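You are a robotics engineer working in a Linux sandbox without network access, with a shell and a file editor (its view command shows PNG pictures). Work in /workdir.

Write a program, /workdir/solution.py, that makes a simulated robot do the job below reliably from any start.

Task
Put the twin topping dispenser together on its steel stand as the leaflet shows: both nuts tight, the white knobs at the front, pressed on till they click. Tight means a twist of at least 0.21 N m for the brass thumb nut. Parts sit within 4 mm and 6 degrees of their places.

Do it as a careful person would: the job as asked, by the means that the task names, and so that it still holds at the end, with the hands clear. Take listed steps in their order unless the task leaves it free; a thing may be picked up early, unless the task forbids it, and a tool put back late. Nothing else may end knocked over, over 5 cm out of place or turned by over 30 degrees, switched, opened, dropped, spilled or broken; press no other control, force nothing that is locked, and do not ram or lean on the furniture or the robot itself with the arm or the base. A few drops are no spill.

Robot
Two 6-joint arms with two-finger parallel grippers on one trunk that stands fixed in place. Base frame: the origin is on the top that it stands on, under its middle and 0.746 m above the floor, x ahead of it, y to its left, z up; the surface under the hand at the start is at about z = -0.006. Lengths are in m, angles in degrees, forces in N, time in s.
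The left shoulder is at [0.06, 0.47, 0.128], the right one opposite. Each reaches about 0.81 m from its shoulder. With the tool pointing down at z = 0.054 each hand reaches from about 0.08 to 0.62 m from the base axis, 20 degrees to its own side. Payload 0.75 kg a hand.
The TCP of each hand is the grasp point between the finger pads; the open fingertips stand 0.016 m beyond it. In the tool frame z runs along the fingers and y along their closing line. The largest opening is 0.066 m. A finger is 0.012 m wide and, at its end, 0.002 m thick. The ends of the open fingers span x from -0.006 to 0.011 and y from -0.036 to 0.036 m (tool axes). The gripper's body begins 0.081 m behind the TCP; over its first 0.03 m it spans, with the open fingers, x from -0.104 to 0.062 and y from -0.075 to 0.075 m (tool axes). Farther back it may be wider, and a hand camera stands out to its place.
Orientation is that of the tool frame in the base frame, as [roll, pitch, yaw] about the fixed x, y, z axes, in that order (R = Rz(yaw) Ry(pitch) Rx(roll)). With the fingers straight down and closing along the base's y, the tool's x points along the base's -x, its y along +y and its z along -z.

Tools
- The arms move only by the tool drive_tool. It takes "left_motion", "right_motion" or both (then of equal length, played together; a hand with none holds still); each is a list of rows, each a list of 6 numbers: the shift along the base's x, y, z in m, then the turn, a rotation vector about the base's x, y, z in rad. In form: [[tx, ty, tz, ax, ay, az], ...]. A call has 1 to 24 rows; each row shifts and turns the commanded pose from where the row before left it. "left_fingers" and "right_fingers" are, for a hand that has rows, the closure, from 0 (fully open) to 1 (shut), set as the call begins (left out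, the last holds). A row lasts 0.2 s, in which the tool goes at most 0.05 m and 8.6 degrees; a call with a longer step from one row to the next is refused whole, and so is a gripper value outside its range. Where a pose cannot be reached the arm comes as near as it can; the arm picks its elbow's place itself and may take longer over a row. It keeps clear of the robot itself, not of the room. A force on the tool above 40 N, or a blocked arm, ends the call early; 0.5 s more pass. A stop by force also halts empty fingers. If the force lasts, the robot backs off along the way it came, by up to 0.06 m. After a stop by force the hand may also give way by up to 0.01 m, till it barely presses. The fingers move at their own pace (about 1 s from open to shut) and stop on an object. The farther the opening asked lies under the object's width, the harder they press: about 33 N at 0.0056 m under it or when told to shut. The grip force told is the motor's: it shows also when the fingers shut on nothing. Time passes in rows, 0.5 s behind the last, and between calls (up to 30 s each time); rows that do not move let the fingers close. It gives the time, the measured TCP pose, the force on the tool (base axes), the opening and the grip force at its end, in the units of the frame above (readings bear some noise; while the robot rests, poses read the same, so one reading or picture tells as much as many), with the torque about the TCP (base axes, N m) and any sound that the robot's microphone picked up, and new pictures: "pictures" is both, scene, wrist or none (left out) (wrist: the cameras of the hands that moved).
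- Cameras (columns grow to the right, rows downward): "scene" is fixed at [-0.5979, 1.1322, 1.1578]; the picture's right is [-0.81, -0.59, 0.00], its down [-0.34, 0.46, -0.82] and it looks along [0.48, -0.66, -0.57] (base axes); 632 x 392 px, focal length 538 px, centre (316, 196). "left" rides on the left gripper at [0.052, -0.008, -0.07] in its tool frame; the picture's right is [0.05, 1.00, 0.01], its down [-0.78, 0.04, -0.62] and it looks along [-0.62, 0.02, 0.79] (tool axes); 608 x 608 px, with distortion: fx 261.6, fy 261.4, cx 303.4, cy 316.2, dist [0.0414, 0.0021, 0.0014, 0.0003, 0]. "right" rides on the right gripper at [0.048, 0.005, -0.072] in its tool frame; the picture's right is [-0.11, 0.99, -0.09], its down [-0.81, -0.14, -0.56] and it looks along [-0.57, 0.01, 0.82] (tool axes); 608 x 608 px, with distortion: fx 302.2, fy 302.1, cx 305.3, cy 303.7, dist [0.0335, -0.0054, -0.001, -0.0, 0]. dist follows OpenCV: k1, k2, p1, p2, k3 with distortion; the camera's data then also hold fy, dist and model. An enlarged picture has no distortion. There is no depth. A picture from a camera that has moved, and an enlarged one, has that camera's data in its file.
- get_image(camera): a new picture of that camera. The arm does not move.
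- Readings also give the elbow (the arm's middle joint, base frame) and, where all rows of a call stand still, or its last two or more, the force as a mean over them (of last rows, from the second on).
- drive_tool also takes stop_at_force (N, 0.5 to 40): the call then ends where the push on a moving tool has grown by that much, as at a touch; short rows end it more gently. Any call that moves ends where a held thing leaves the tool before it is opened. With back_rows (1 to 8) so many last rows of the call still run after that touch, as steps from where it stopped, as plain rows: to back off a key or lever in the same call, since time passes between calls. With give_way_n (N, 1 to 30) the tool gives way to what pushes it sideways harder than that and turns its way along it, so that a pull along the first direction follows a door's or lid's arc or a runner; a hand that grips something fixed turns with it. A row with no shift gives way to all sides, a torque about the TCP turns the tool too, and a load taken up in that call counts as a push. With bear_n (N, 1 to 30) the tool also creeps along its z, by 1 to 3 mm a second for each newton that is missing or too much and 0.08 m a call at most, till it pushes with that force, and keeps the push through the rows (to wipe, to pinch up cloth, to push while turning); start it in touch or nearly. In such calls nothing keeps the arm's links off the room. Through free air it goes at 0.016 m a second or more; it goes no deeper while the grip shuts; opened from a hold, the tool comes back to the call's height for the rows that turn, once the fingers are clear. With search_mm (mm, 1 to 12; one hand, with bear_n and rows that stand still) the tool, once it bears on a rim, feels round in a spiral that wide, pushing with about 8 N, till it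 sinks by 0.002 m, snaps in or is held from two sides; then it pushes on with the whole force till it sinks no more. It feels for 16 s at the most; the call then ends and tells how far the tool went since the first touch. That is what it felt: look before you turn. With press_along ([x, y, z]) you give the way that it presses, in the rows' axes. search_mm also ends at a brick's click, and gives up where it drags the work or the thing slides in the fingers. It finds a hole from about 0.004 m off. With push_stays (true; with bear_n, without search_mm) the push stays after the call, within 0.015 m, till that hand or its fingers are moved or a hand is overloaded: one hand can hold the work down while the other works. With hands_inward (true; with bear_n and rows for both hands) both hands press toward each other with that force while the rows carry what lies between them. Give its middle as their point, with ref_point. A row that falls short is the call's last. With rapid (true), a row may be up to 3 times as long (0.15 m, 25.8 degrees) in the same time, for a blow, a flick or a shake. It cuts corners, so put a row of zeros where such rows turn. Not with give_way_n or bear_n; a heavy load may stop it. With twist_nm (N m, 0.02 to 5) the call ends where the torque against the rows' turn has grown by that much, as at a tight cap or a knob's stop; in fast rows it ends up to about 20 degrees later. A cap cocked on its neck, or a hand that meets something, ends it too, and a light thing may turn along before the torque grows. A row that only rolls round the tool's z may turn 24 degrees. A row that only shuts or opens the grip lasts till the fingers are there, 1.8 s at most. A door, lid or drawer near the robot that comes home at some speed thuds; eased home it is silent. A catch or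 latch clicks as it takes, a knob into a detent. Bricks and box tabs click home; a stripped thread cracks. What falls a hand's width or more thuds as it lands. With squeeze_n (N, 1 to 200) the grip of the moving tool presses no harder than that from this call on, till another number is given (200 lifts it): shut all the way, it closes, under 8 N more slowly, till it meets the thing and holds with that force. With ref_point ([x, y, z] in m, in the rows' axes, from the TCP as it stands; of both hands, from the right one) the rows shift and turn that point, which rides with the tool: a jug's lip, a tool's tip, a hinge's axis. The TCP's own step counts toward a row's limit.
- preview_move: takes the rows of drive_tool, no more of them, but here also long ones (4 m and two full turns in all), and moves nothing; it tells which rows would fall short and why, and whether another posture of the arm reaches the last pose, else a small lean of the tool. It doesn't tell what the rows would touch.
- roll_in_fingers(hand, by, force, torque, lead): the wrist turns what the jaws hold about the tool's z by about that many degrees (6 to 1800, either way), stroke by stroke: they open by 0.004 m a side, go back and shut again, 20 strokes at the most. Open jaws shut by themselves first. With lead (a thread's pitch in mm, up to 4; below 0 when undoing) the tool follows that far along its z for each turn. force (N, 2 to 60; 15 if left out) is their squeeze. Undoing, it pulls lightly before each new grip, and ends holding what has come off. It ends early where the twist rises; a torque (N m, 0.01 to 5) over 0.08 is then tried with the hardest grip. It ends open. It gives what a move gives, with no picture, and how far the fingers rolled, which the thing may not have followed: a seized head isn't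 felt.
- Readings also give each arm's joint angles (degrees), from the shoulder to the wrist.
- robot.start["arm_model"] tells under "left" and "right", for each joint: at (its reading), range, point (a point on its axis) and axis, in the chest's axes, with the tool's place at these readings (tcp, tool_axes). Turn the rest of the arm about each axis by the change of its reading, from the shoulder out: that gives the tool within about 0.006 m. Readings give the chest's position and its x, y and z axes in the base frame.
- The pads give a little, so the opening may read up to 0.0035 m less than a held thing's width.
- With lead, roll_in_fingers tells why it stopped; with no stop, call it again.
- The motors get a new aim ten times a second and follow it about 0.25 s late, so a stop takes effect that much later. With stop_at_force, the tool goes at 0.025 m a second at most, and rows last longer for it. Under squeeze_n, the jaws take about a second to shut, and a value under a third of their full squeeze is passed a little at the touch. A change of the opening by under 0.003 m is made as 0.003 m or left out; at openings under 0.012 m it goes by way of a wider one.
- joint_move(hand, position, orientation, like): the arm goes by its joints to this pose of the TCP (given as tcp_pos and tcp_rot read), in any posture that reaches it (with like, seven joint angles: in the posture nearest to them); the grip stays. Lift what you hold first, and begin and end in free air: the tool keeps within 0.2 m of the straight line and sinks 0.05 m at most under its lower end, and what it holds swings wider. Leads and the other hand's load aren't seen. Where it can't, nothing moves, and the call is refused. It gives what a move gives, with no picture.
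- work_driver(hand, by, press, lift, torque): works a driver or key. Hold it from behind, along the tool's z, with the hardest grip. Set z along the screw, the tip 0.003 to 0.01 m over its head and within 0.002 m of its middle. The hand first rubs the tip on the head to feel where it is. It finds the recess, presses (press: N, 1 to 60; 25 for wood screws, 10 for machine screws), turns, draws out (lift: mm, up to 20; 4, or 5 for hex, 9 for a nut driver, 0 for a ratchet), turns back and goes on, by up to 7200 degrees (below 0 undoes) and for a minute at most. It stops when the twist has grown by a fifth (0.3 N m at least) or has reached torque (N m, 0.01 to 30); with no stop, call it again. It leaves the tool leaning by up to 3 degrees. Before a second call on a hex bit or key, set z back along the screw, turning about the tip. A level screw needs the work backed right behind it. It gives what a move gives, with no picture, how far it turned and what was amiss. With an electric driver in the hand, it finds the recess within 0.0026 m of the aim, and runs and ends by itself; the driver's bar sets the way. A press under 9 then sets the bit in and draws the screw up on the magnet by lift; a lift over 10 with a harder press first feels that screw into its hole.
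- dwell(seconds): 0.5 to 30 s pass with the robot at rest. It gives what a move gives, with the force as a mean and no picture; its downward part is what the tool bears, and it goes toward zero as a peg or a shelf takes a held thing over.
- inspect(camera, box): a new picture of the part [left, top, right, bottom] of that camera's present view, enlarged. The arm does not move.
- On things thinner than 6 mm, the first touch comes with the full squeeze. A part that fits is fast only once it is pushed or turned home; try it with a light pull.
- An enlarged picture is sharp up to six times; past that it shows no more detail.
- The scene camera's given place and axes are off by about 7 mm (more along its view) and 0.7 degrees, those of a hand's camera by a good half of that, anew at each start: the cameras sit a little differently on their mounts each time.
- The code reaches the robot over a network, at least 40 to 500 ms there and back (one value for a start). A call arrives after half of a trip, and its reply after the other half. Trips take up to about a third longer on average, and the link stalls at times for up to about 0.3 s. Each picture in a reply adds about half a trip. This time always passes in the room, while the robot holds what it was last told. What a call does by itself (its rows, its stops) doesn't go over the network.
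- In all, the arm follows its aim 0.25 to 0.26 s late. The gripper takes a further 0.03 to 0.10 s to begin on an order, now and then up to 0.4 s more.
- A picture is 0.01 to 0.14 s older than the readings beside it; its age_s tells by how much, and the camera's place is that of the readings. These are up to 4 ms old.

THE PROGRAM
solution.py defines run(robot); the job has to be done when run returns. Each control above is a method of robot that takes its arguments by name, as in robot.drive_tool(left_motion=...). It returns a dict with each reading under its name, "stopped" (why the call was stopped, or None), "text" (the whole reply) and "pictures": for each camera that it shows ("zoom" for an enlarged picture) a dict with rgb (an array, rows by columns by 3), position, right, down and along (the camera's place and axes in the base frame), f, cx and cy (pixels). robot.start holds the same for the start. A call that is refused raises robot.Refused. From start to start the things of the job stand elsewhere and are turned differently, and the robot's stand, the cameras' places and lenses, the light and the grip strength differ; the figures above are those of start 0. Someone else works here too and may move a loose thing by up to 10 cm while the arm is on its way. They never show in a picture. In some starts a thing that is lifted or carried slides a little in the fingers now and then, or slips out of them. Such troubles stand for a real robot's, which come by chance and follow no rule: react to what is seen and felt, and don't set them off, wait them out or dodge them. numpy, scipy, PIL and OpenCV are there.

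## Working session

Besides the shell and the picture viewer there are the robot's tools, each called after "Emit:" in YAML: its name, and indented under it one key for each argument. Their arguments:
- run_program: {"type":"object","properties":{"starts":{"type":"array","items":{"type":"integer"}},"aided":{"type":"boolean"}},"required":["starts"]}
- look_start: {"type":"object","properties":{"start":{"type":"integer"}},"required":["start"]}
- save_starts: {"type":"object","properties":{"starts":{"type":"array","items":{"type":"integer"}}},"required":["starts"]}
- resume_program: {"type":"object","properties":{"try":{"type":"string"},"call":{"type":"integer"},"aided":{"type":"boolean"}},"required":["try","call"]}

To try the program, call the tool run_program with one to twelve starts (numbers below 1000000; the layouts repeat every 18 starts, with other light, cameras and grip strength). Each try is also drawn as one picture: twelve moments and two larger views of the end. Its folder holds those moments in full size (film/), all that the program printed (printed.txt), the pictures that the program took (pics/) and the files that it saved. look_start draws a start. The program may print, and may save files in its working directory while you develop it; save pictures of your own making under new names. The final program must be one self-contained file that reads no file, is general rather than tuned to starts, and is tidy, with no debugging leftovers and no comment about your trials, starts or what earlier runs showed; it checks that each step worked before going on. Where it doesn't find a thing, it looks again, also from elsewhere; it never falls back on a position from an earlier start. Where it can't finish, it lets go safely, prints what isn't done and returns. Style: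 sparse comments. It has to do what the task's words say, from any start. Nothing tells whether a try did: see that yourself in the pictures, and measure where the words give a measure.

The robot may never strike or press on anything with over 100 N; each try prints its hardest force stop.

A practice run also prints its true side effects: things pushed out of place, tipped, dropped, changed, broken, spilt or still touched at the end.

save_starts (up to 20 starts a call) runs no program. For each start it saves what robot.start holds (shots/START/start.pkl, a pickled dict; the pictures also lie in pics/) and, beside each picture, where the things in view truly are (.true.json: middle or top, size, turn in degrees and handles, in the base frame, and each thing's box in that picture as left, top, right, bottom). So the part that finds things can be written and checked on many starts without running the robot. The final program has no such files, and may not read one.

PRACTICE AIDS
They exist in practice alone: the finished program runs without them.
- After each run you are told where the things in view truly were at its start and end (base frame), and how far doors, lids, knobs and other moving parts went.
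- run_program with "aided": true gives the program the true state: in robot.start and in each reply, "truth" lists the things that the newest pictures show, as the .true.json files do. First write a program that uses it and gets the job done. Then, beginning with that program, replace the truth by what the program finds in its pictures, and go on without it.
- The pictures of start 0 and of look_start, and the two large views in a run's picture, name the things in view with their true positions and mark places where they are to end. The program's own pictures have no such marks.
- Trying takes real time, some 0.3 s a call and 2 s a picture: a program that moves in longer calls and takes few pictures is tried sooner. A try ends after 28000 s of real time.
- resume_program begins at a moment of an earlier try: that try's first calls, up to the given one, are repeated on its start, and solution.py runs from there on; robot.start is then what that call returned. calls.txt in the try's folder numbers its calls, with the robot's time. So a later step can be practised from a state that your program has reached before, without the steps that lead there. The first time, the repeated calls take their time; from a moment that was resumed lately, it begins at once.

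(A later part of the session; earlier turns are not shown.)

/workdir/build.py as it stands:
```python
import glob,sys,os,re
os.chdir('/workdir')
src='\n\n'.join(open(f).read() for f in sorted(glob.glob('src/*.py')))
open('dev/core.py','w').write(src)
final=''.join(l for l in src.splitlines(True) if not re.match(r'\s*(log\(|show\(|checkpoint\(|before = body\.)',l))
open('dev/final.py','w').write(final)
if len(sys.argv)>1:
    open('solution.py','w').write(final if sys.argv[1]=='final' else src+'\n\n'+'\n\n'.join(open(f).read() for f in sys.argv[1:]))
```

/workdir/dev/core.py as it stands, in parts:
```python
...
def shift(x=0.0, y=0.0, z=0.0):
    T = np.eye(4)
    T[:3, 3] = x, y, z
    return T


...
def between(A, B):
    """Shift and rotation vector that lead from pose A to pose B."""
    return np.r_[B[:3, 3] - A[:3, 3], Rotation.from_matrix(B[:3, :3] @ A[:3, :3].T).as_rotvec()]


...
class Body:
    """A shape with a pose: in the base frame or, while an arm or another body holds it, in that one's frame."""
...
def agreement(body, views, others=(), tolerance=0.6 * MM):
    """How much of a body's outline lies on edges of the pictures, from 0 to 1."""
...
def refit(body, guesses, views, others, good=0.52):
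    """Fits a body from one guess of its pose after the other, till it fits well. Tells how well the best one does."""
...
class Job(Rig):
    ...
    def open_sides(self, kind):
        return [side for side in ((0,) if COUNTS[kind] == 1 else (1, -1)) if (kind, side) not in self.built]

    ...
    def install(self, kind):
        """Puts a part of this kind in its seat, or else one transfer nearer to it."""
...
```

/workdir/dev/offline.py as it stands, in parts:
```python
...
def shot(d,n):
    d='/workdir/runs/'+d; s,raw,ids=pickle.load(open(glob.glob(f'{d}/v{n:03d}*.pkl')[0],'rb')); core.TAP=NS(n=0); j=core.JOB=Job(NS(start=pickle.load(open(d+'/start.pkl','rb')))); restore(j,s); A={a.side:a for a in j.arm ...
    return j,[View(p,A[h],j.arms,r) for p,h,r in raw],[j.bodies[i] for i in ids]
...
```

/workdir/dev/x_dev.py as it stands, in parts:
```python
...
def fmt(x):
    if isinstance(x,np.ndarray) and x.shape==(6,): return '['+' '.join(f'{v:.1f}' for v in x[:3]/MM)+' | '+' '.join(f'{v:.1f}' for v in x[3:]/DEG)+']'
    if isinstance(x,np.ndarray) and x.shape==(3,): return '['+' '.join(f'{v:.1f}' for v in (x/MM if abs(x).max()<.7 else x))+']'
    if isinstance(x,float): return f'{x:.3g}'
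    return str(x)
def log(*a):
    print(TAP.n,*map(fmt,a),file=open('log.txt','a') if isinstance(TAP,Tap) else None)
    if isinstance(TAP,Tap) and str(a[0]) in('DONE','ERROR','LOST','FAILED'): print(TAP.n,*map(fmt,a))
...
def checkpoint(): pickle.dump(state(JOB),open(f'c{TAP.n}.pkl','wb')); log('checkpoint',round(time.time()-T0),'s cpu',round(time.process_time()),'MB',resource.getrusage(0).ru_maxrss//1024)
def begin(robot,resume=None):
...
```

View /tmp/m.png

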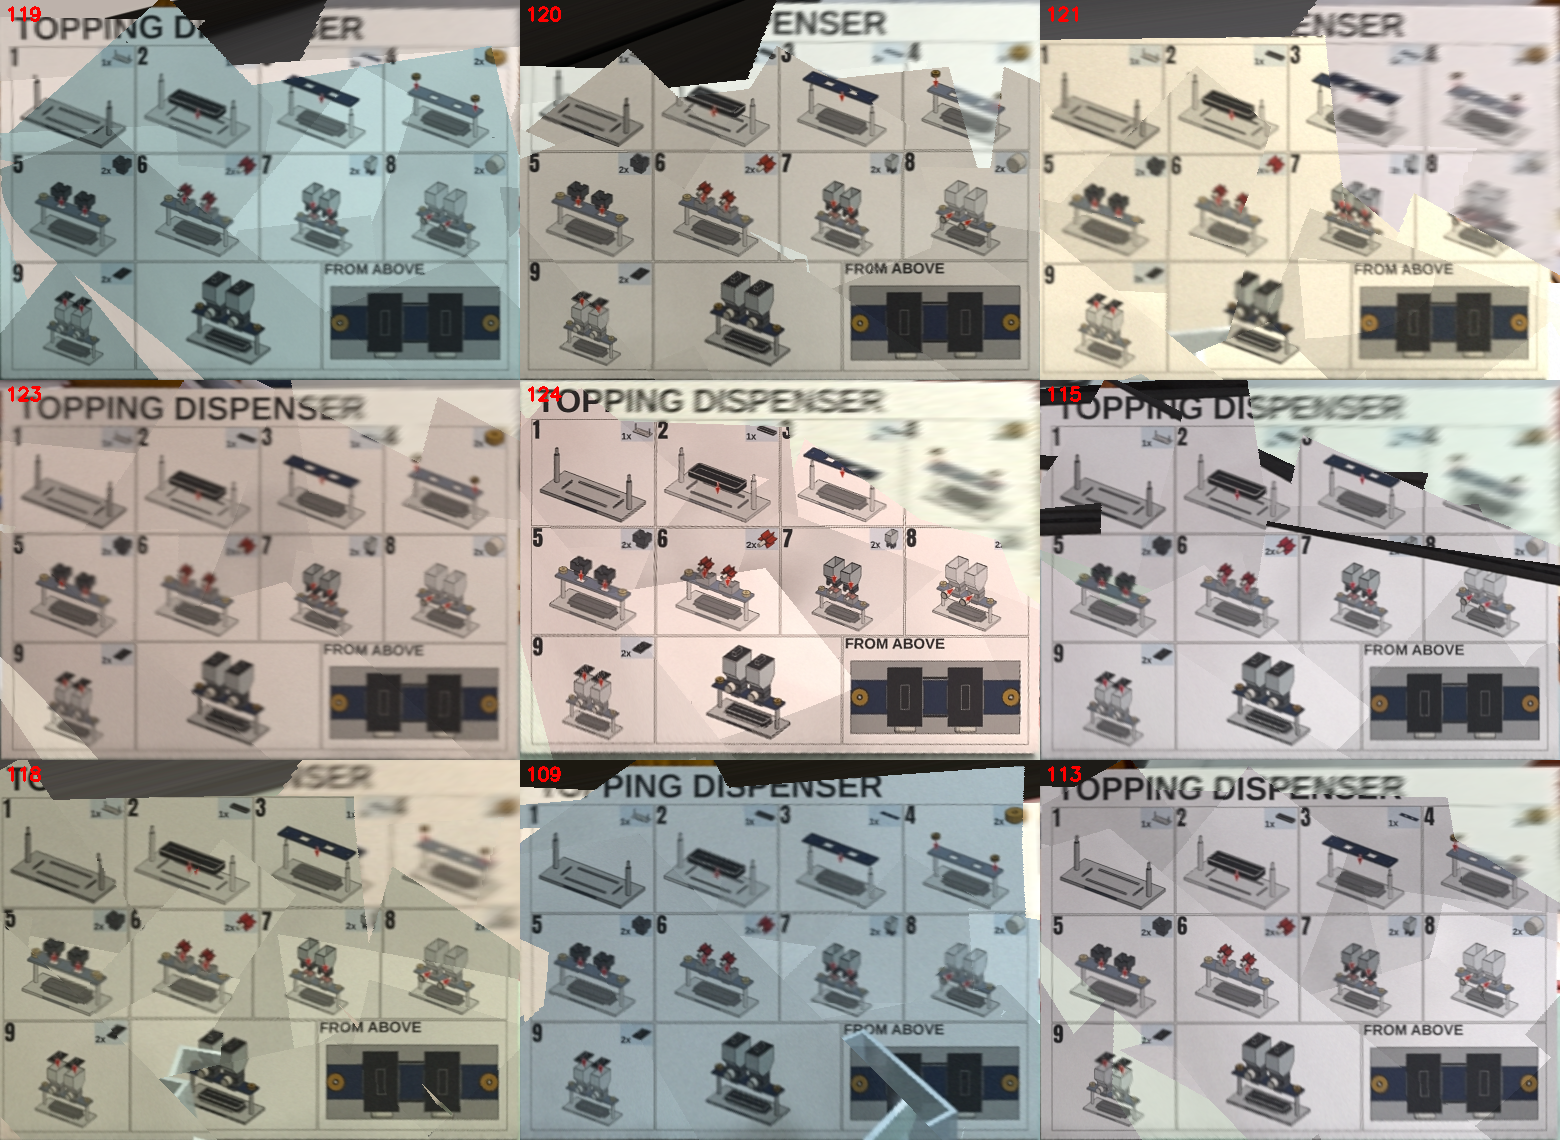

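```bash
cd /workdir; cat dev/x_knob2.py; grep -A200 -m1 -B1 "== knob" runs/070_start120/log.txt | grep "==\|push\|checkpoint\|>\|stand" | cut -c1-170
```

```text
RESUME=('037_start10',702); SIDE=1; HELPED=False
def run(robot):
    job=begin(robot,RESUME); arm=job.arms[0]; knob=arm.held; so=job.slide_on; n=[0]
    def first(*a):
        n[0]+=1
        if n[0]>1: so(*a)
    job.slide_on=first
    if HELPED:
        ph=job.press_home; job.press_home=lambda k,s,a,h: ph(k,s,a,True)
    pose=min((job.seat('knob',SIDE)@T for T in same_poses('knob')),key=lambda T:apart(T,knob.placed)[1])
    try: job.put_in(knob,SIDE,arm,pose); log('DONE',job.faults)
    except Exception: log('ERROR',traceback.format_exc()[-400:])
    checkpoint()
753 checkpoint 1860 s cpu 115 MB 533
753 == knob 1 left 0 lean 50 0.0322 [-73.0, 17.0, 100.0, 60.0, 47.0, 68.0]
796 push 9 19.1 [-43.5 3.4 56.3]
797 push 11 19.1 [-42.6 3.1 57.8]
798 push 13 19.1 [-41.6 3.7 59.1]
799 push 14.5 19.1 [-40.9 4.5 60.3]
800 push 16 19.1 [-38.7 4.9 61.5]
801 push 17.5 19.1 [-38.1 5.3 62.0]
802 push 19 19.1 [-34.2 6.4 64.5]
803   > drive_tool heard: snap
803 push 21 19.1 [-33.2 6.7 64.5]
808 stand [-3.8 1.6 -0.9 | -0.0 -0.0 -1.0] 0.479 0.29
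812 checkpoint 2154 s cpu 122 MB 533
812 == knob -1 left 1 lean 20 0.0244 [-75.0, 9.0, 124.0, -30.0, 44.0, -84.0]
840 checkpoint 2207 s cpu 124 MB 533
840 == knob -1 right 0 lean 40 0.0322 [72.0, 20.0, 89.0, -41.0, 69.0, 98.0]
880 push 9 18.3 [-42.1 -1.2 56.1]
881 push 11 18.3 [-42.3 -0.7 55.3]
882 push 13 18.3 [-41.2 -0.9 55.9]
883 push 14.5 18.3 [-40.4 -1.5 57.2]
884 push 16 18.3 [-39.8 -1.8 57.3]
885   > drive_tool heard: snap
885 push 17.5 18.3 [-37.8 -1.7 59.0]
890 stand [3.4 -0.3 0.7 | -0.0 0.0 1.7] 0.707 0.271
894 checkpoint 2439 s cpu 130 MB 533
894 == lid 1 left 0 lean 30 0.0347 [-46.0, 25.0, 52.0, -25.0, 81.0, 51.0]
940 checkpoint 2571 s cpu 135 MB 533
940 == lid -1 right 0 lean 20 0.0347 [47.0, 18.0, 61.0, 13.0, 84.0, -34.0]
997 checkpoint 2715 s cpu 140 MB 533
```

```bash
cd /workdir && cat > dev/x_knob2.py <<'EOF'
RESUME=('070_start120',753)
def run(robot):
    job=begin(robot,RESUME)
    ph=job.press_home; job.press_home=lambda k,s,a,h: ph(k,s,a,True)
    try:
        while job.open_sides('knob'): job.install('knob')
        log('DONE',job.faults)
    except Exception: log('ERROR',traceback.format_exc()[-400:])
    checkpoint()
EOF
python3 build.py dev/x_dev.py dev/x_knob2.py
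```

```text
(no output)
```

Emit:
resume_program:
  try: "070_start120"
  call: 753

```text
start 120: the program ran to its end; ended at 1862 s after 159 calls; force stops 0; side effects: none; picture: runs/071_start120/film.png
truly, at the start (base frame, m): spill dish middle [0.254, -0.467, 0.008], turned -11.0 degrees; dispenser bridge middle [0.229, 0.038, 0.014], turned -91.0 degrees; topping chute middle [0.521, 0.173, 0.024], turned -36.0 degrees; paddle wheel middle [0.487, 0.305, 0.018], turned -65.0 degrees; topping hopper middle [0.409, 0.455, 0.058], turned 23.0 degrees; hopper lid middle [0.591, 0.297, 0.012], turned -19.0 degrees; topping chute middle [0.405, 0.172, 0.024], turned -87.0 degrees; paddle wheel middle [0.438, -0.388, 0.018], turned -97.0 degrees; topping hopper middle [0.408, -0.242, 0.058], turned -3.0 degrees; hopper lid middle [0.228, -0.279, 0.012], turned 128.0 degrees; brass thumb nut middle [0.336, 0.273, 0.006], turned 115.0 degrees; paddle knob middle [0.266, 0.394, 0.02], turned 60.0 degrees; brass thumb nut middle [0.334, -0.249, 0.006], turned -82.0 degrees; paddle knob middle [0.228, 0.327, 0.02], turned -32.0 degrees; dispenser stand middle [0.376, -0.027, 0.058], turned -95.0 degrees; bridge rest middle [0.239, 0.055, 0.005], turned -115.0 degrees
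truly, at the end (base frame, m): spill dish middle [0.377, -0.026, 0.021], turned 84.0 degrees; dispenser bridge middle [0.376, -0.027, 0.101], turned -96.0 degrees; topping chute middle [0.381, 0.02, 0.108], turned -96.0 degrees; topping hopper middle [0.381, 0.019, 0.182], turned 84.0 degrees; hopper lid middle [0.591, 0.297, 0.012], turned -19.0 degrees; topping chute middle [0.372, -0.074, 0.108], turned -96.0 degrees; topping hopper middle [0.372, -0.074, 0.182], turned -96.0 degrees; hopper lid middle [0.228, -0.279, 0.012], turned 128.0 degrees; paddle knob middle [0.338, 0.024, 0.131], turned -96.0 degrees; brass thumb nut middle [0.365, -0.144, 0.112], turned -122.0 degrees; paddle knob middle [0.331, -0.069, 0.131], turned -97.0 degrees; dispenser stand middle [0.376, -0.027, 0.058], turned -96.0 degrees; bridge rest middle [0.239, 0.055, 0.005], turned -115.0 degrees; leaflet middle [0.642, -0.242, 0.128], turned -96.0 degrees
912 DONE []
```

```bash
cd /workdir && grep -v "trim\|refit" runs/071_start120/log.txt | cut -c1-190
```

```text
753 == knob 1 left 0 lean 50 0.0322 [-73.0, 17.0, 100.0, 60.0, 47.0, 68.0]
759 look [0.4 -0.2 -0.0 | 0.0 0.0 -0.3] 0.739
759 bore 0.998 -1
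763 look [-0.1 -0.1 0.5 | 0.0 0.0 -0.2] 0.632
766 width 0.0304 0.0322 [0.5 -0.0 1.2 | 0.1 -0.2 -0.1]
768 held [-0.2 0.3 0.1 | -0.1 -0.2 0.2] 0.674
782 measure [0.4 -0.5 0.3 | -0.0 -0.2 0.2] [0.2 0.3 -0.0 | -0.1 -0.1 -0.4] [0.65, 0.74, 0.72, 0.58, 0.62, 0.63]
788 slide 1.5 [-5.7 1.4 1.3]
789 slide 1.5 [-0.7 1.4 2.2]
792 measure [-0.3 0.2 -0.2 | -0.0 -0.1 0.1] [0.3 0.1 0.1 | 0.1 0.2 0.5] [0.74, 0.71, 0.13, 0.13]
792 on [-45.8 1.6 53.6]
804 width 0.0514 0.0525 [0.1 -0.2 0.5 | -0.2 -0.3 0.0]
805 push 9 19.1 [-43.2 2.9 56.0]
806 push 11 19.1 [-42.4 2.9 57.3]
807 push 13 19.1 [-42.1 3.0 57.2]
808 push 14.5 19.1 [-40.7 3.5 59.2]
809   > drive_tool heard: snap
809 push 16 19.1 [-39.5 3.5 59.9]
816 stand [-5.0 0.9 0.5 | -0.0 0.0 1.7] 0.577 0.565
818 seated [-0.5 0.0 0.5 | -0.0 0.2 -0.9] 0.742
820 seated [0.3 -0.4 -0.1 | -0.1 -0.2 -0.4] 0.672
820 == knob -1 left 1 lean 20 0.0244 [-75.0, 9.0, 124.0, -30.0, 44.0, -84.0]
827 look [-0.1 0.4 -0.6 | 0.0 -0.0 -0.4] 0.686
827 bore 1.02 -1
831 look [0.3 -0.5 0.6 | -0.0 0.0 0.3] 0.608
834 width 0.0234 0.0244 [0.5 -0.6 0.7 | -0.1 0.1 -0.0]
838 rest 0.57 0.549 [-1.7 -4.2 0.9 | 0.0 -0.0 -0.1]
839 held [-0.5 -0.3 0.0 | -0.2 0.1 -0.1] 0.669
843 held [-0.0 -0.0 0.1 | -0.0 -0.0 0.0] 0.682
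847 == knob -1 right 0 lean 40 0.0322 [72.0, 19.0, 90.0, -41.0, 67.0, 97.0]
850 look [-2.7 -1.3 -0.0 | -0.0 -0.0 -0.3] 0.754
850 bore 0.48 1
856 look [0.6 0.7 0.1 | 0.0 0.0 -0.1] 0.571
865 width 0.0308 0.0322 [-0.5 1.7 0.8 | 0.6 0.0 0.1]
867 held [0.5 0.6 -0.0 | 0.1 0.1 0.1] 0.587
879 measure [-0.4 0.6 0.0 | 0.0 0.1 0.8] [0.2 -0.2 -0.4 | -0.1 -0.2 -0.0] [0.71, 0.7, 0.58, 0.63, 0.63, 0.0]
883 slide 1.5 [-5.9 -1.5 0.9]
884 slide 1.5 [-2.3 -1.7 1.4]
885 slide 2 [-0.9 -0.4 0.7]
888 measure [0.1 0.1 0.2 | -0.1 -0.7 -0.0] [1.3 0.1 0.8 | -0.2 0.1 -0.0] [0.69, 0.6, 0.27, 0.0]
888 on [-45.6 -0.9 52.2]
896 width 0.0018 0.00281 [0.6 0.1 -0.8 | 0.2 0.1 -0.0]
897 push 9 18.6 [-44.5 -1.2 52.7]
898 push 11 18.6 [-44.2 -1.2 52.4]
899 push 13 18.6 [-43.1 -1.8 53.9]
900 push 14.5 18.6 [-42.0 -1.6 54.5]
901   > drive_tool heard: snap
901 push 16 18.6 [-40.1 -1.4 56.9]
908 stand [-1.3 0.0 -0.0 | -0.0 0.0 0.3] 0.749 0.497
910 seated [-2.2 0.3 -0.2 | -0.0 -0.4 -0.3] 0.676
912 seated [-0.5 -0.1 -0.3 | 0.0 -0.2 0.5] 0.64
912 DONE []
912 checkpoint 695 s cpu 20 MB 264
```

```bash
cd /workdir; grep -H " rest " runs/0[67]*/log.txt | cut -c6-90; python3 - <<'EOF'
import cv2
cv2.imwrite('/tmp/m.png',cv2.resize(cv2.imread('/workdir/runs/071_start120/v838_rest.jpg'),None,fx=1.4,fy=1.4))
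EOF
```

```text
060_start13/log.txt:712 rest 0.585 0.237 [0.6 -1.0 -0.2 | 0.0 -0.0 0.4]
060_start6/log.txt:721 rest 0.531 0.312 [0.9 -0.4 0.3 | 0.0 0.0 -0.8]
065_start12/log.txt:1034 rest 0.601 0.317 [0.4 -0.9 -0.2 | 0.0 -0.0 0.0]
067_start112/log.txt:54 rest 0.406 0.175 [-0.0 -0.8 -0.0 | 0.0 0.0 4.0]
067_start112/log.txt:1024 rest 0.517 0.316 [0.0 0.1 1.5 | -0.0 0.0 -2.8]
069_start112/log.txt:857 rest 0.443 0.245 [-1.4 -2.7 -0.2 | -0.0 -0.0 0.4]
069_start112/log.txt:881 rest 0.542 0.313 [0.3 -0.8 0.6 | -0.0 -0.0 -0.1]
069_start114/log.txt:844 rest 0.612 0.294 [-0.0 -1.0 0.1 | -0.0 0.0 -0.7]
070_start120/log.txt:831 rest 0.572 0.541 [-2.1 -4.1 0.3 | 0.0 -0.0 -0.1]
070_start121/log.txt:838 rest 0.554 0.365 [1.2 -3.8 -0.1 | 0.0 0.0 0.5]
071_start120/log.txt:838 rest 0.57 0.549 [-1.7 -4.2 0.9 | 0.0 -0.0 -0.1]
```

View /tmp/m.png

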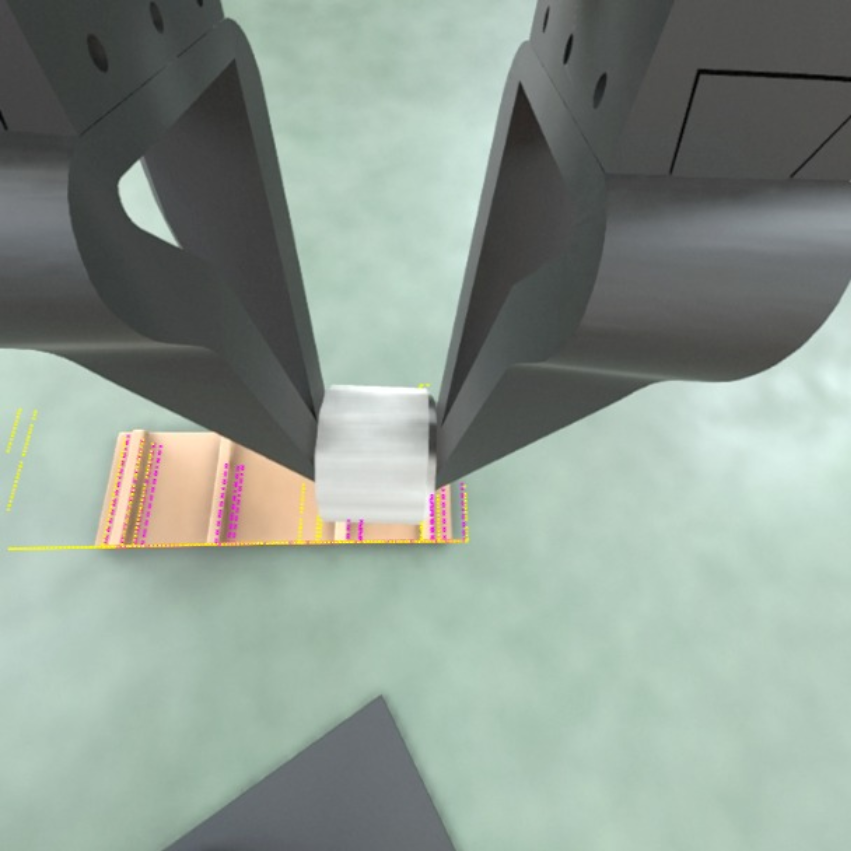

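```bash
cd /workdir/dev && cat > t_tmp.py <<'EOF'
from offline import *
for d,n in (('071_start120',838),('070_start120',831),('070_start121',838),('069_start114',844),('069_start112',881)):
    j,V,B=shot(d,n); r=j.knob_rest; t=Body('rest',r.shape,r.pose)
    print(d,refit(t,[shift(z=.045)@r.pose],V,j.bodies),agreement(t,V,j.bodies),fmt(between(shift(z=.045)@r.pose,t.pose)))
EOF
python3 t_tmp.py
```

```text
071_start120 0.5154112278081008 0.5017674169156877 [-0.1 -0.9 -0.8 | 1.8 -1.5 -0.1]
070_start120 0.5919067003459291 0.578672033939339 [-0.7 -0.6 4.6 | 0.4 -0.3 -0.2]
070_start121 0.41014520867139675 0.3689735255279105 [2.2 4.0 -6.2 | 3.4 3.3 -2.5]
069_start114 0.2812129675740183 0.2683259066834408 [3.5 -0.7 -3.9 | -2.4 4.0 -0.5]
069_start112 0.38460198281079494 0.3637413415758083 [-4.4 1.3 -1.0 | -5.4 -3.2 -0.2]
```

```bash
cd /workdir && ls && wc -l src/*.py && grep -n "def lever_out" -A70 src/70_job.py
```

```text
build.py
dev
pics
runs
shots
solution.py
src
start0
   177 src/10_geom.py
   150 src/20_views.py
   116 src/30_shapes.py
    98 src/32_parts.py
    32 src/35_robot.py
   188 src/40_fit.py
   248 src/45_find.py
   376 src/60_motion.py
   230 src/65_plan.py
   624 src/70_job.py
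  2239 total
188:    def lever_out(self, arm, freed):
189-        """Levers a knob out from between the rails, and makes sure that its rest stays behind."""
190-        start, rest = arm.tool, self.knob_rest
191-        self.move(arm, freed @ inv(arm.held.pose), 0.2, touching=True)
192-        self.move(arm, shift(z=0.03) @ arm.tool, 0.15)
193-        self.move(arm, shift(z=0.045) @ start, 0.3)
194-        views = [self.view(arm)]
195-        left, taken = (best_fitting([Body("rest", rest.shape, T @ rest.pose @ turn(z=angle * DEG)) for angle in range(-9, 10, 3)],
196-                                    views, self.bodies, 0.012) for T in (np.eye(4), arm.tool @ inv(start)))
197-        log("rest", left.agreement, taken.agreement, between(rest.pose, left.pose))
198-        show("rest", views, [left, taken])
199-        if taken.agreement > max(left.agreement, UNSEEN):
200-            self.move(arm, start, 0.1, touching=True)
201-            arm.let_go()
202-            self.back_off(arm, arm.grip)
203-            raise Failed("a knob sticks in its rest")
204-        for knob in self.loose("knob"):
205-            if not knob.holder and apart(knob.pose, rest.pose)[0] < 0.055 and left.agreement > UNSEEN:
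206-                knob.pose = left.pose @ inv(rest.pose) @ knob.pose
207-        rest.pose = left.pose if left.agreement > UNSEEN else rest.pose
208-
209-    def put_down(self, arm, pose):
210-        body = arm.held
211-        self.travel(arm, arm.readings(lifted(pose @ arm.grip.pose)))
212-        self.look_at_held(arm)
213-        self.move(arm, shift(z=8 * MM) @ pose @ inv(body.pose), 0.2)
214-        self.move(arm, shift(z=-MM) @ pose @ inv(body.pose), 0.08, touching=True)
215-        arm.let_go()
216-        body.pose = shift(*(body.pose - pose)[:2, 3]) @ pose
217-        self.back_off(arm, arm.grip)
218-
219-    def free_hands(self):
220-        """Draws both hands back from the work and lays aside what they hold."""
221-        for arm in sorted(self.arms, key=lambda a: bool(a.held)):
222-            close = self.clearance(arm, arm.q) < 0.01
223-            if close and not arm.held:
224-                self.set_fingers(arm, arm.width + 0.01)
225-                self.move(arm, arm.tool @ shift(z=-0.045), 0.2, touching=True)
226-            if close and arm.held:
227-                away = self.way_out(arm.held.kind) if arm.tool[2, 3] > 0.1 else UP
228-                self.move(arm, shift(*0.04 * away) @ arm.tool, 0.1, touching=True)
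229-            if arm.held:
230-                self.park(self.other(arm))
231-                self.put_down(arm, resting_pose(self, arm))
232-
233-    def built_spreads(self):
234-        return {b: SEATED if b.holder else STANDING for b in self.built.values()}
235-
236-    def watch(self, watcher, stations, spots, radius):
237-        """Close views of the spots from each of these joint angles."""
238-        views = []
239-        for q in stations:
240-            if np.abs(q - watcher.q).max() > 3 * DEG:
241-                self.travel(watcher, q, opening=OPENING)
242-            views += [self.close_view(watcher, self.lenses[watcher], spot, radius) for spot in spots]
243-        return views
244-
245-    def measure(self, arm, support, spots, radius, stations):
246-        """Finds how the thing in an arm's hand stands to the dispenser, with the other arm looking on."""
247-        body, views = arm.held, self.watch(self.other(arm), stations, spots, radius) + [self.view(arm)]
248-        before = body.placed, support.placed
249-        if refit(body, [slid @ body.pose for slid in SLIDES], views, self.bodies) < UNSEEN:
250-            show("unseen", views, [body, support])
251-            raise Failed(f"a {body.kind} has shifted in the fingers")
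252-        fit({**self.built_spreads(), body: ADRIFT}, views, self.bodies, 1.5 * MM, 0.25 * MM, steady=False)
253-        log("measure", between(before[0], body.placed), between(before[1], support.placed), [round(agreement(b, [v], self.bodies), 2) for b in (body, support) for v in views])
254-        show("measure", views, [body, support])
255-
256-    def lower_in(self, body, side, arm, pose):
257-        """Lines a part up over its seat and lets it down; a nut only as far as the thread."""
258-        kind, support = body.kind, self.support(body.kind, side)
```

```bash
cd /workdir && sed -n 1,187p src/70_job.py
```

```text
# ---------------------------------------------------------------- the job

# hand poses of the first look round: x, y to the arm's own side, z, then inward turn, pitch and roll in degrees
SURVEY = [(0.31, 0.48, 0.22, -10, -25, 10), (0.39, 0.44, 0.2, 40, 5, 0), (0.32, 0.41, 0.28, 90, -25, -10),
          (0.23, 0.38, 0.28, 130, -25, -5), (0.4, 0.18, 0.28, 140, -20, -15), (0.34, 0.11, 0.2, 75, 25, 0),
          (0.33, 0.29, 0.28, 50, -15, -20), (0.25, 0.15, 0.2, 30, 0, 10), (0.39, 0.14, 0.28, -50, -20, 15),
          (0.17, 0.21, 0.28, -10, -15, 5), (0.19, 0.2, 0.28, 20, -20, 10)]
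SEARCHED = [(0.15, 0.25), (0.45, 0.35), (0.2, 0), (0.5, 0), (0.15, -0.25), (0.4, -0.35)]
# what each part sits on, its place in that one's frame and how deep it goes in, in mm
SEATS = {"dish": ("stand", (0, 0, 12.1), 4.5),
         "bridge": ("stand", (0, 0, POST_TOP), STUD_TOP - POST_TOP),
         "nut": ("stand", (0, POST_Y, POST_TOP + 8), 12),
         "chute": ("bridge", (0, WINDOW_Y, -16), 24),
         "wheel": ("chute", (0, 0, 52.5), 22),
         "hopper": ("chute", (0, 0, 44), 10),
         "knob": ("wheel", (-44, 0, 0), 15),
         "lid": ("hopper", (0, 0, 117), 8)}
# how a part may have slid and turned between the fingers
SLIDES = [shift(x * MM, 0, z * MM) @ turn(y=angle * DEG) for angle in (0, -14, 14, -30, 30)
          for x, z in ((0, 0), (0, 7), (-7, 3), (7, 3))]
SIDE_NAMES = {0: "", 1: "left ", -1: "right "}
UNSEEN = 0.33
FASTENED = ("nut", "knob")
SEATED = np.array([0.4 * MM, 0.4 * MM, 0.2 * MM, 0.1 * DEG, 0.1 * DEG, 0.4 * DEG])
STANDING = np.array([MM, MM, 0.05 * MM, 0.01 * DEG, 0.01 * DEG, 0.5 * DEG])
THREAD, LEAD = 8.5 * MM, 1.5 * MM / (2 * np.pi)
STROKE = 158 * DEG
RUNNING_TWIST, TIGHT = 0.12, 0.32
FULL_SQUEEZE = 200
# how far the waist may be aimed ahead for a lasting push; a harder one is cut short by the robot
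STEADY_LEAD = 7 * DEG


class Job(Rig):
    def __init__(self, robot):
        super().__init__(robot)
        self.stand, self.lenses, self.built = None, {}, {}
        self.last_seen, self.missed, self.moved_aside, self.faults = {}, collections.Counter(), set(), []

    def survey(self):
        for arm in sorted(self.arms, key=lambda a: -abs(a.tool[1, 3])):
            self.park(arm)
        views = []
        for pose in SURVEY:
            self.drive({arm: [arm.posture(*pose)] for arm in self.arms}, opening=OPENING)
            views += [self.view(arm) for arm in self.arms]
        self.lenses = {view.arm: view for view in views}
        self.table = calibrate(views, self.arms)
        colours = top_colours(views, self.table)
        self.scale = rough_scale(self.table, colours, views)
        self.bodies += find(self, "stand", 1, colours, views)
        if not self.bodies and not self.search("stand"):
            raise Failed("the stand is nowhere to be seen")
        self.stand = self.built["stand", 0] = self.bodies[0]
        for kind, count in COUNTS.items():
            self.bodies += find(self, kind, count, colours, views, tumbled=kind == "nut")
            if kind == "bridge":
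                self.refine_scale(views)
                self.bodies += find_leaflet(self.table, colours, views, self.stand)
        self.rests = [(Shape([box(*b.shape.high / MM + 18)]), b.pose) for b in self.bodies if b.kind in ("bridge", "knob")]
        self.knob_rest = find_rest(self.loose("knob"), self.table, views, self.bodies)
        log(self.scale, self.table, [(b.kind, round(b.agreement, 2)) for b in self.bodies])

    def refine_scale(self, views):
        for _ in range(4):
            self.scale = round(self.scale * growth(self.bodies, views, self.bodies), 4)
            for body in self.bodies:
                body.shape = shape_of(body.kind, self.scale)
                fit({body: LYING}, best_views(body, views, self.bodies, 9), self.bodies, 1.5 * MM, 0.5 * MM)

    def look_around(self, point, distance=0.36):
        """Views of the table around a point, from several sides."""
        views = []
        for arm in sorted(self.arms, key=lambda a: norm(a.shoulder - point)):
            options = list(sights(self, arm, point, distance, (45, 60, 75)))
            chosen = []
            for _ in range(min(len(options), 4 - len(views))):
                chosen.append(max(options, key=lambda o: o[0][2] * np.prod([norm(o[0] - c[0]) for c in chosen])))
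                self.park(self.other(arm))
                self.travel(arm, chosen[-1][1], opening=OPENING)
                views.append(self.view(arm))
        return views

    def search(self, kind):
        """Looks for a missing part where it was last, then all over the table. Tells whether it was found."""
        last = self.last_seen.get(kind, (0.3, 0))
        for place in [last] + sorted(SEARCHED, key=lambda place: norm(np.subtract(place, last))):
            views = self.look_around(np.r_[place, self.table])
            found = views and find(self, kind, 1, top_colours(views, self.table), views, tumbled=True)
            if found:
                views += self.look_around(found[0].middle, 0.28)
                found = find(self, kind, 1, top_colours(views, self.table), views, tumbled=True)
            log("search", len(views), [(b.pose[:3, 3], b.pose[2, :3], b.agreement) for b in found])
            show("search", views, found)
            if found:
                self.bodies += found
                return True
        return False

    def faces_as_thought(self, knob):
        """Looks at one end of a loose knob and corrects which way round it is taken to lie."""
        point, axis = knob.pose[:3, 3], knob.pose[:3, 0]
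        blockers = self.fixtures + [(b.shape, b.placed) for b in self.bodies if b is not knob]
        options = [(abs(sight @ axis) - norm(arm.shoulder - point) / 2, arm, q) for arm in self.arms for distance in (0.25, 0.34)
                   for sight, q in sights(self, arm, point, distance, (35, 45, 55, 65))
                   if not hidden(point + distance * sight, point[None], blockers)[0]]
        if not options:
            return True
        _, arm, q = max(options, key=lambda option: option[0])
        self.park(self.other(arm))
        self.travel(arm, q, opening=OPENING)
        view = self.close_view(arm, self.lenses[arm], point, 0.07)
        self.confirm(knob, view)
        if bored_end(knob, view) > 0:
            return True
        knob.pose = knob.pose @ turn(z=np.pi)
        return False

    def confirm(self, body, view):
        before = body.pose
        fit({body: LYING}, [view], self.bodies)
        log("look", between(before, body.pose), agreement(body, [view], self.bodies))
        show("look", [view], [body])
        if agreement(body, [view], self.bodies) < min(0.4, 0.75 * body.agreement):
            raise Lost(body, "has been moved")

    def loose(self, kind):
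        return [b for b in self.bodies if b.kind == kind and b not in self.built.values()]

    def support(self, kind, side):
        below = SEATS[kind][0]
        return self.built[below, 0 if below in ("stand", "bridge") else side]

    def seat(self, kind, side):
        place = np.array(SEATS[kind][1]) * [1, side, 1]
        return self.support(kind, side).placed @ shift(*place * MM * self.scale)

    def way_out(self, kind):
        """The direction in which a part leaves its seat."""
        return -self.stand.pose[:3, 0] if kind == "knob" else UP

    def plan(self, body, side):
        seats = [self.seat(body.kind, side) @ T for T in same_poses(body.kind)]
        return transfers(self, body, seats, shift(*self.way_out(body.kind) * (SEATS[body.kind][2] * MM * self.scale + 0.022)))

    def close_on(self, body, arm, grip):
        """Goes in on a body from just before it and grips it."""
        self.move(arm, body.placed @ grip.backed(0.006), opening=grip.opening(12 * MM))
        self.reach(arm, body.placed @ grip.backed(0.006), 3 * MM)
        self.move(arm, shift(z=MM) @ body.placed @ grip.pose, 0.2)
        self.reach(arm, body.placed @ grip.pose)
        self.set_fingers(arm, 0, squeeze_n=FULL_SQUEEZE)
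        log("width", arm.width, grip.width, between(body.placed @ grip.pose, arm.tool))
        if abs(arm.width - grip.width) > 4 * MM:
            self.back_off(arm, grip, 12 * MM)
            return False
        return True

    def back_off(self, arm, grip, play=7 * MM):
        self.set_fingers(arm, grip.opening(play))
        self.move(arm, arm.tool @ shift(z=-grip.depth - 0.025))

    def look_at_held(self, arm):
        body, view = arm.held, self.view(arm)
        before = body.placed
        fit({body: ADRIFT / 2}, [view], self.bodies, 3 * MM, 0.4 * MM)
        log("held", between(before, body.placed), agreement(body, [view], self.bodies))
        show("held", [view], [body])
        if arm.width < 4 * MM and agreement(body, [view], self.bodies) < 0.2:
            raise Lost(arm.let_go(), "is not in the fingers")

    def pick(self, body, arm, grip):
        self.park(self.other(arm))
        self.travel(arm, arm.readings(body.pose @ grip.backed(0.03)), opening=OPENING)
        self.confirm(body, self.view(arm))
        self.setbacks.append(body.pose @ grip.pose)
        if not self.close_on(body, arm, grip):
            raise Lost(body, "was not gripped")
        self.setbacks.pop()
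        freed = levered(self, body)
        arm.take(body, grip)
        if freed is not None:
            self.lever_out(arm, freed)
        else:
            self.move(arm, shift(z=0.035) @ arm.tool if body.placed[2, 3] > 0.07 else lifted(arm.tool), 0.3)
        self.look_at_held(arm)
```

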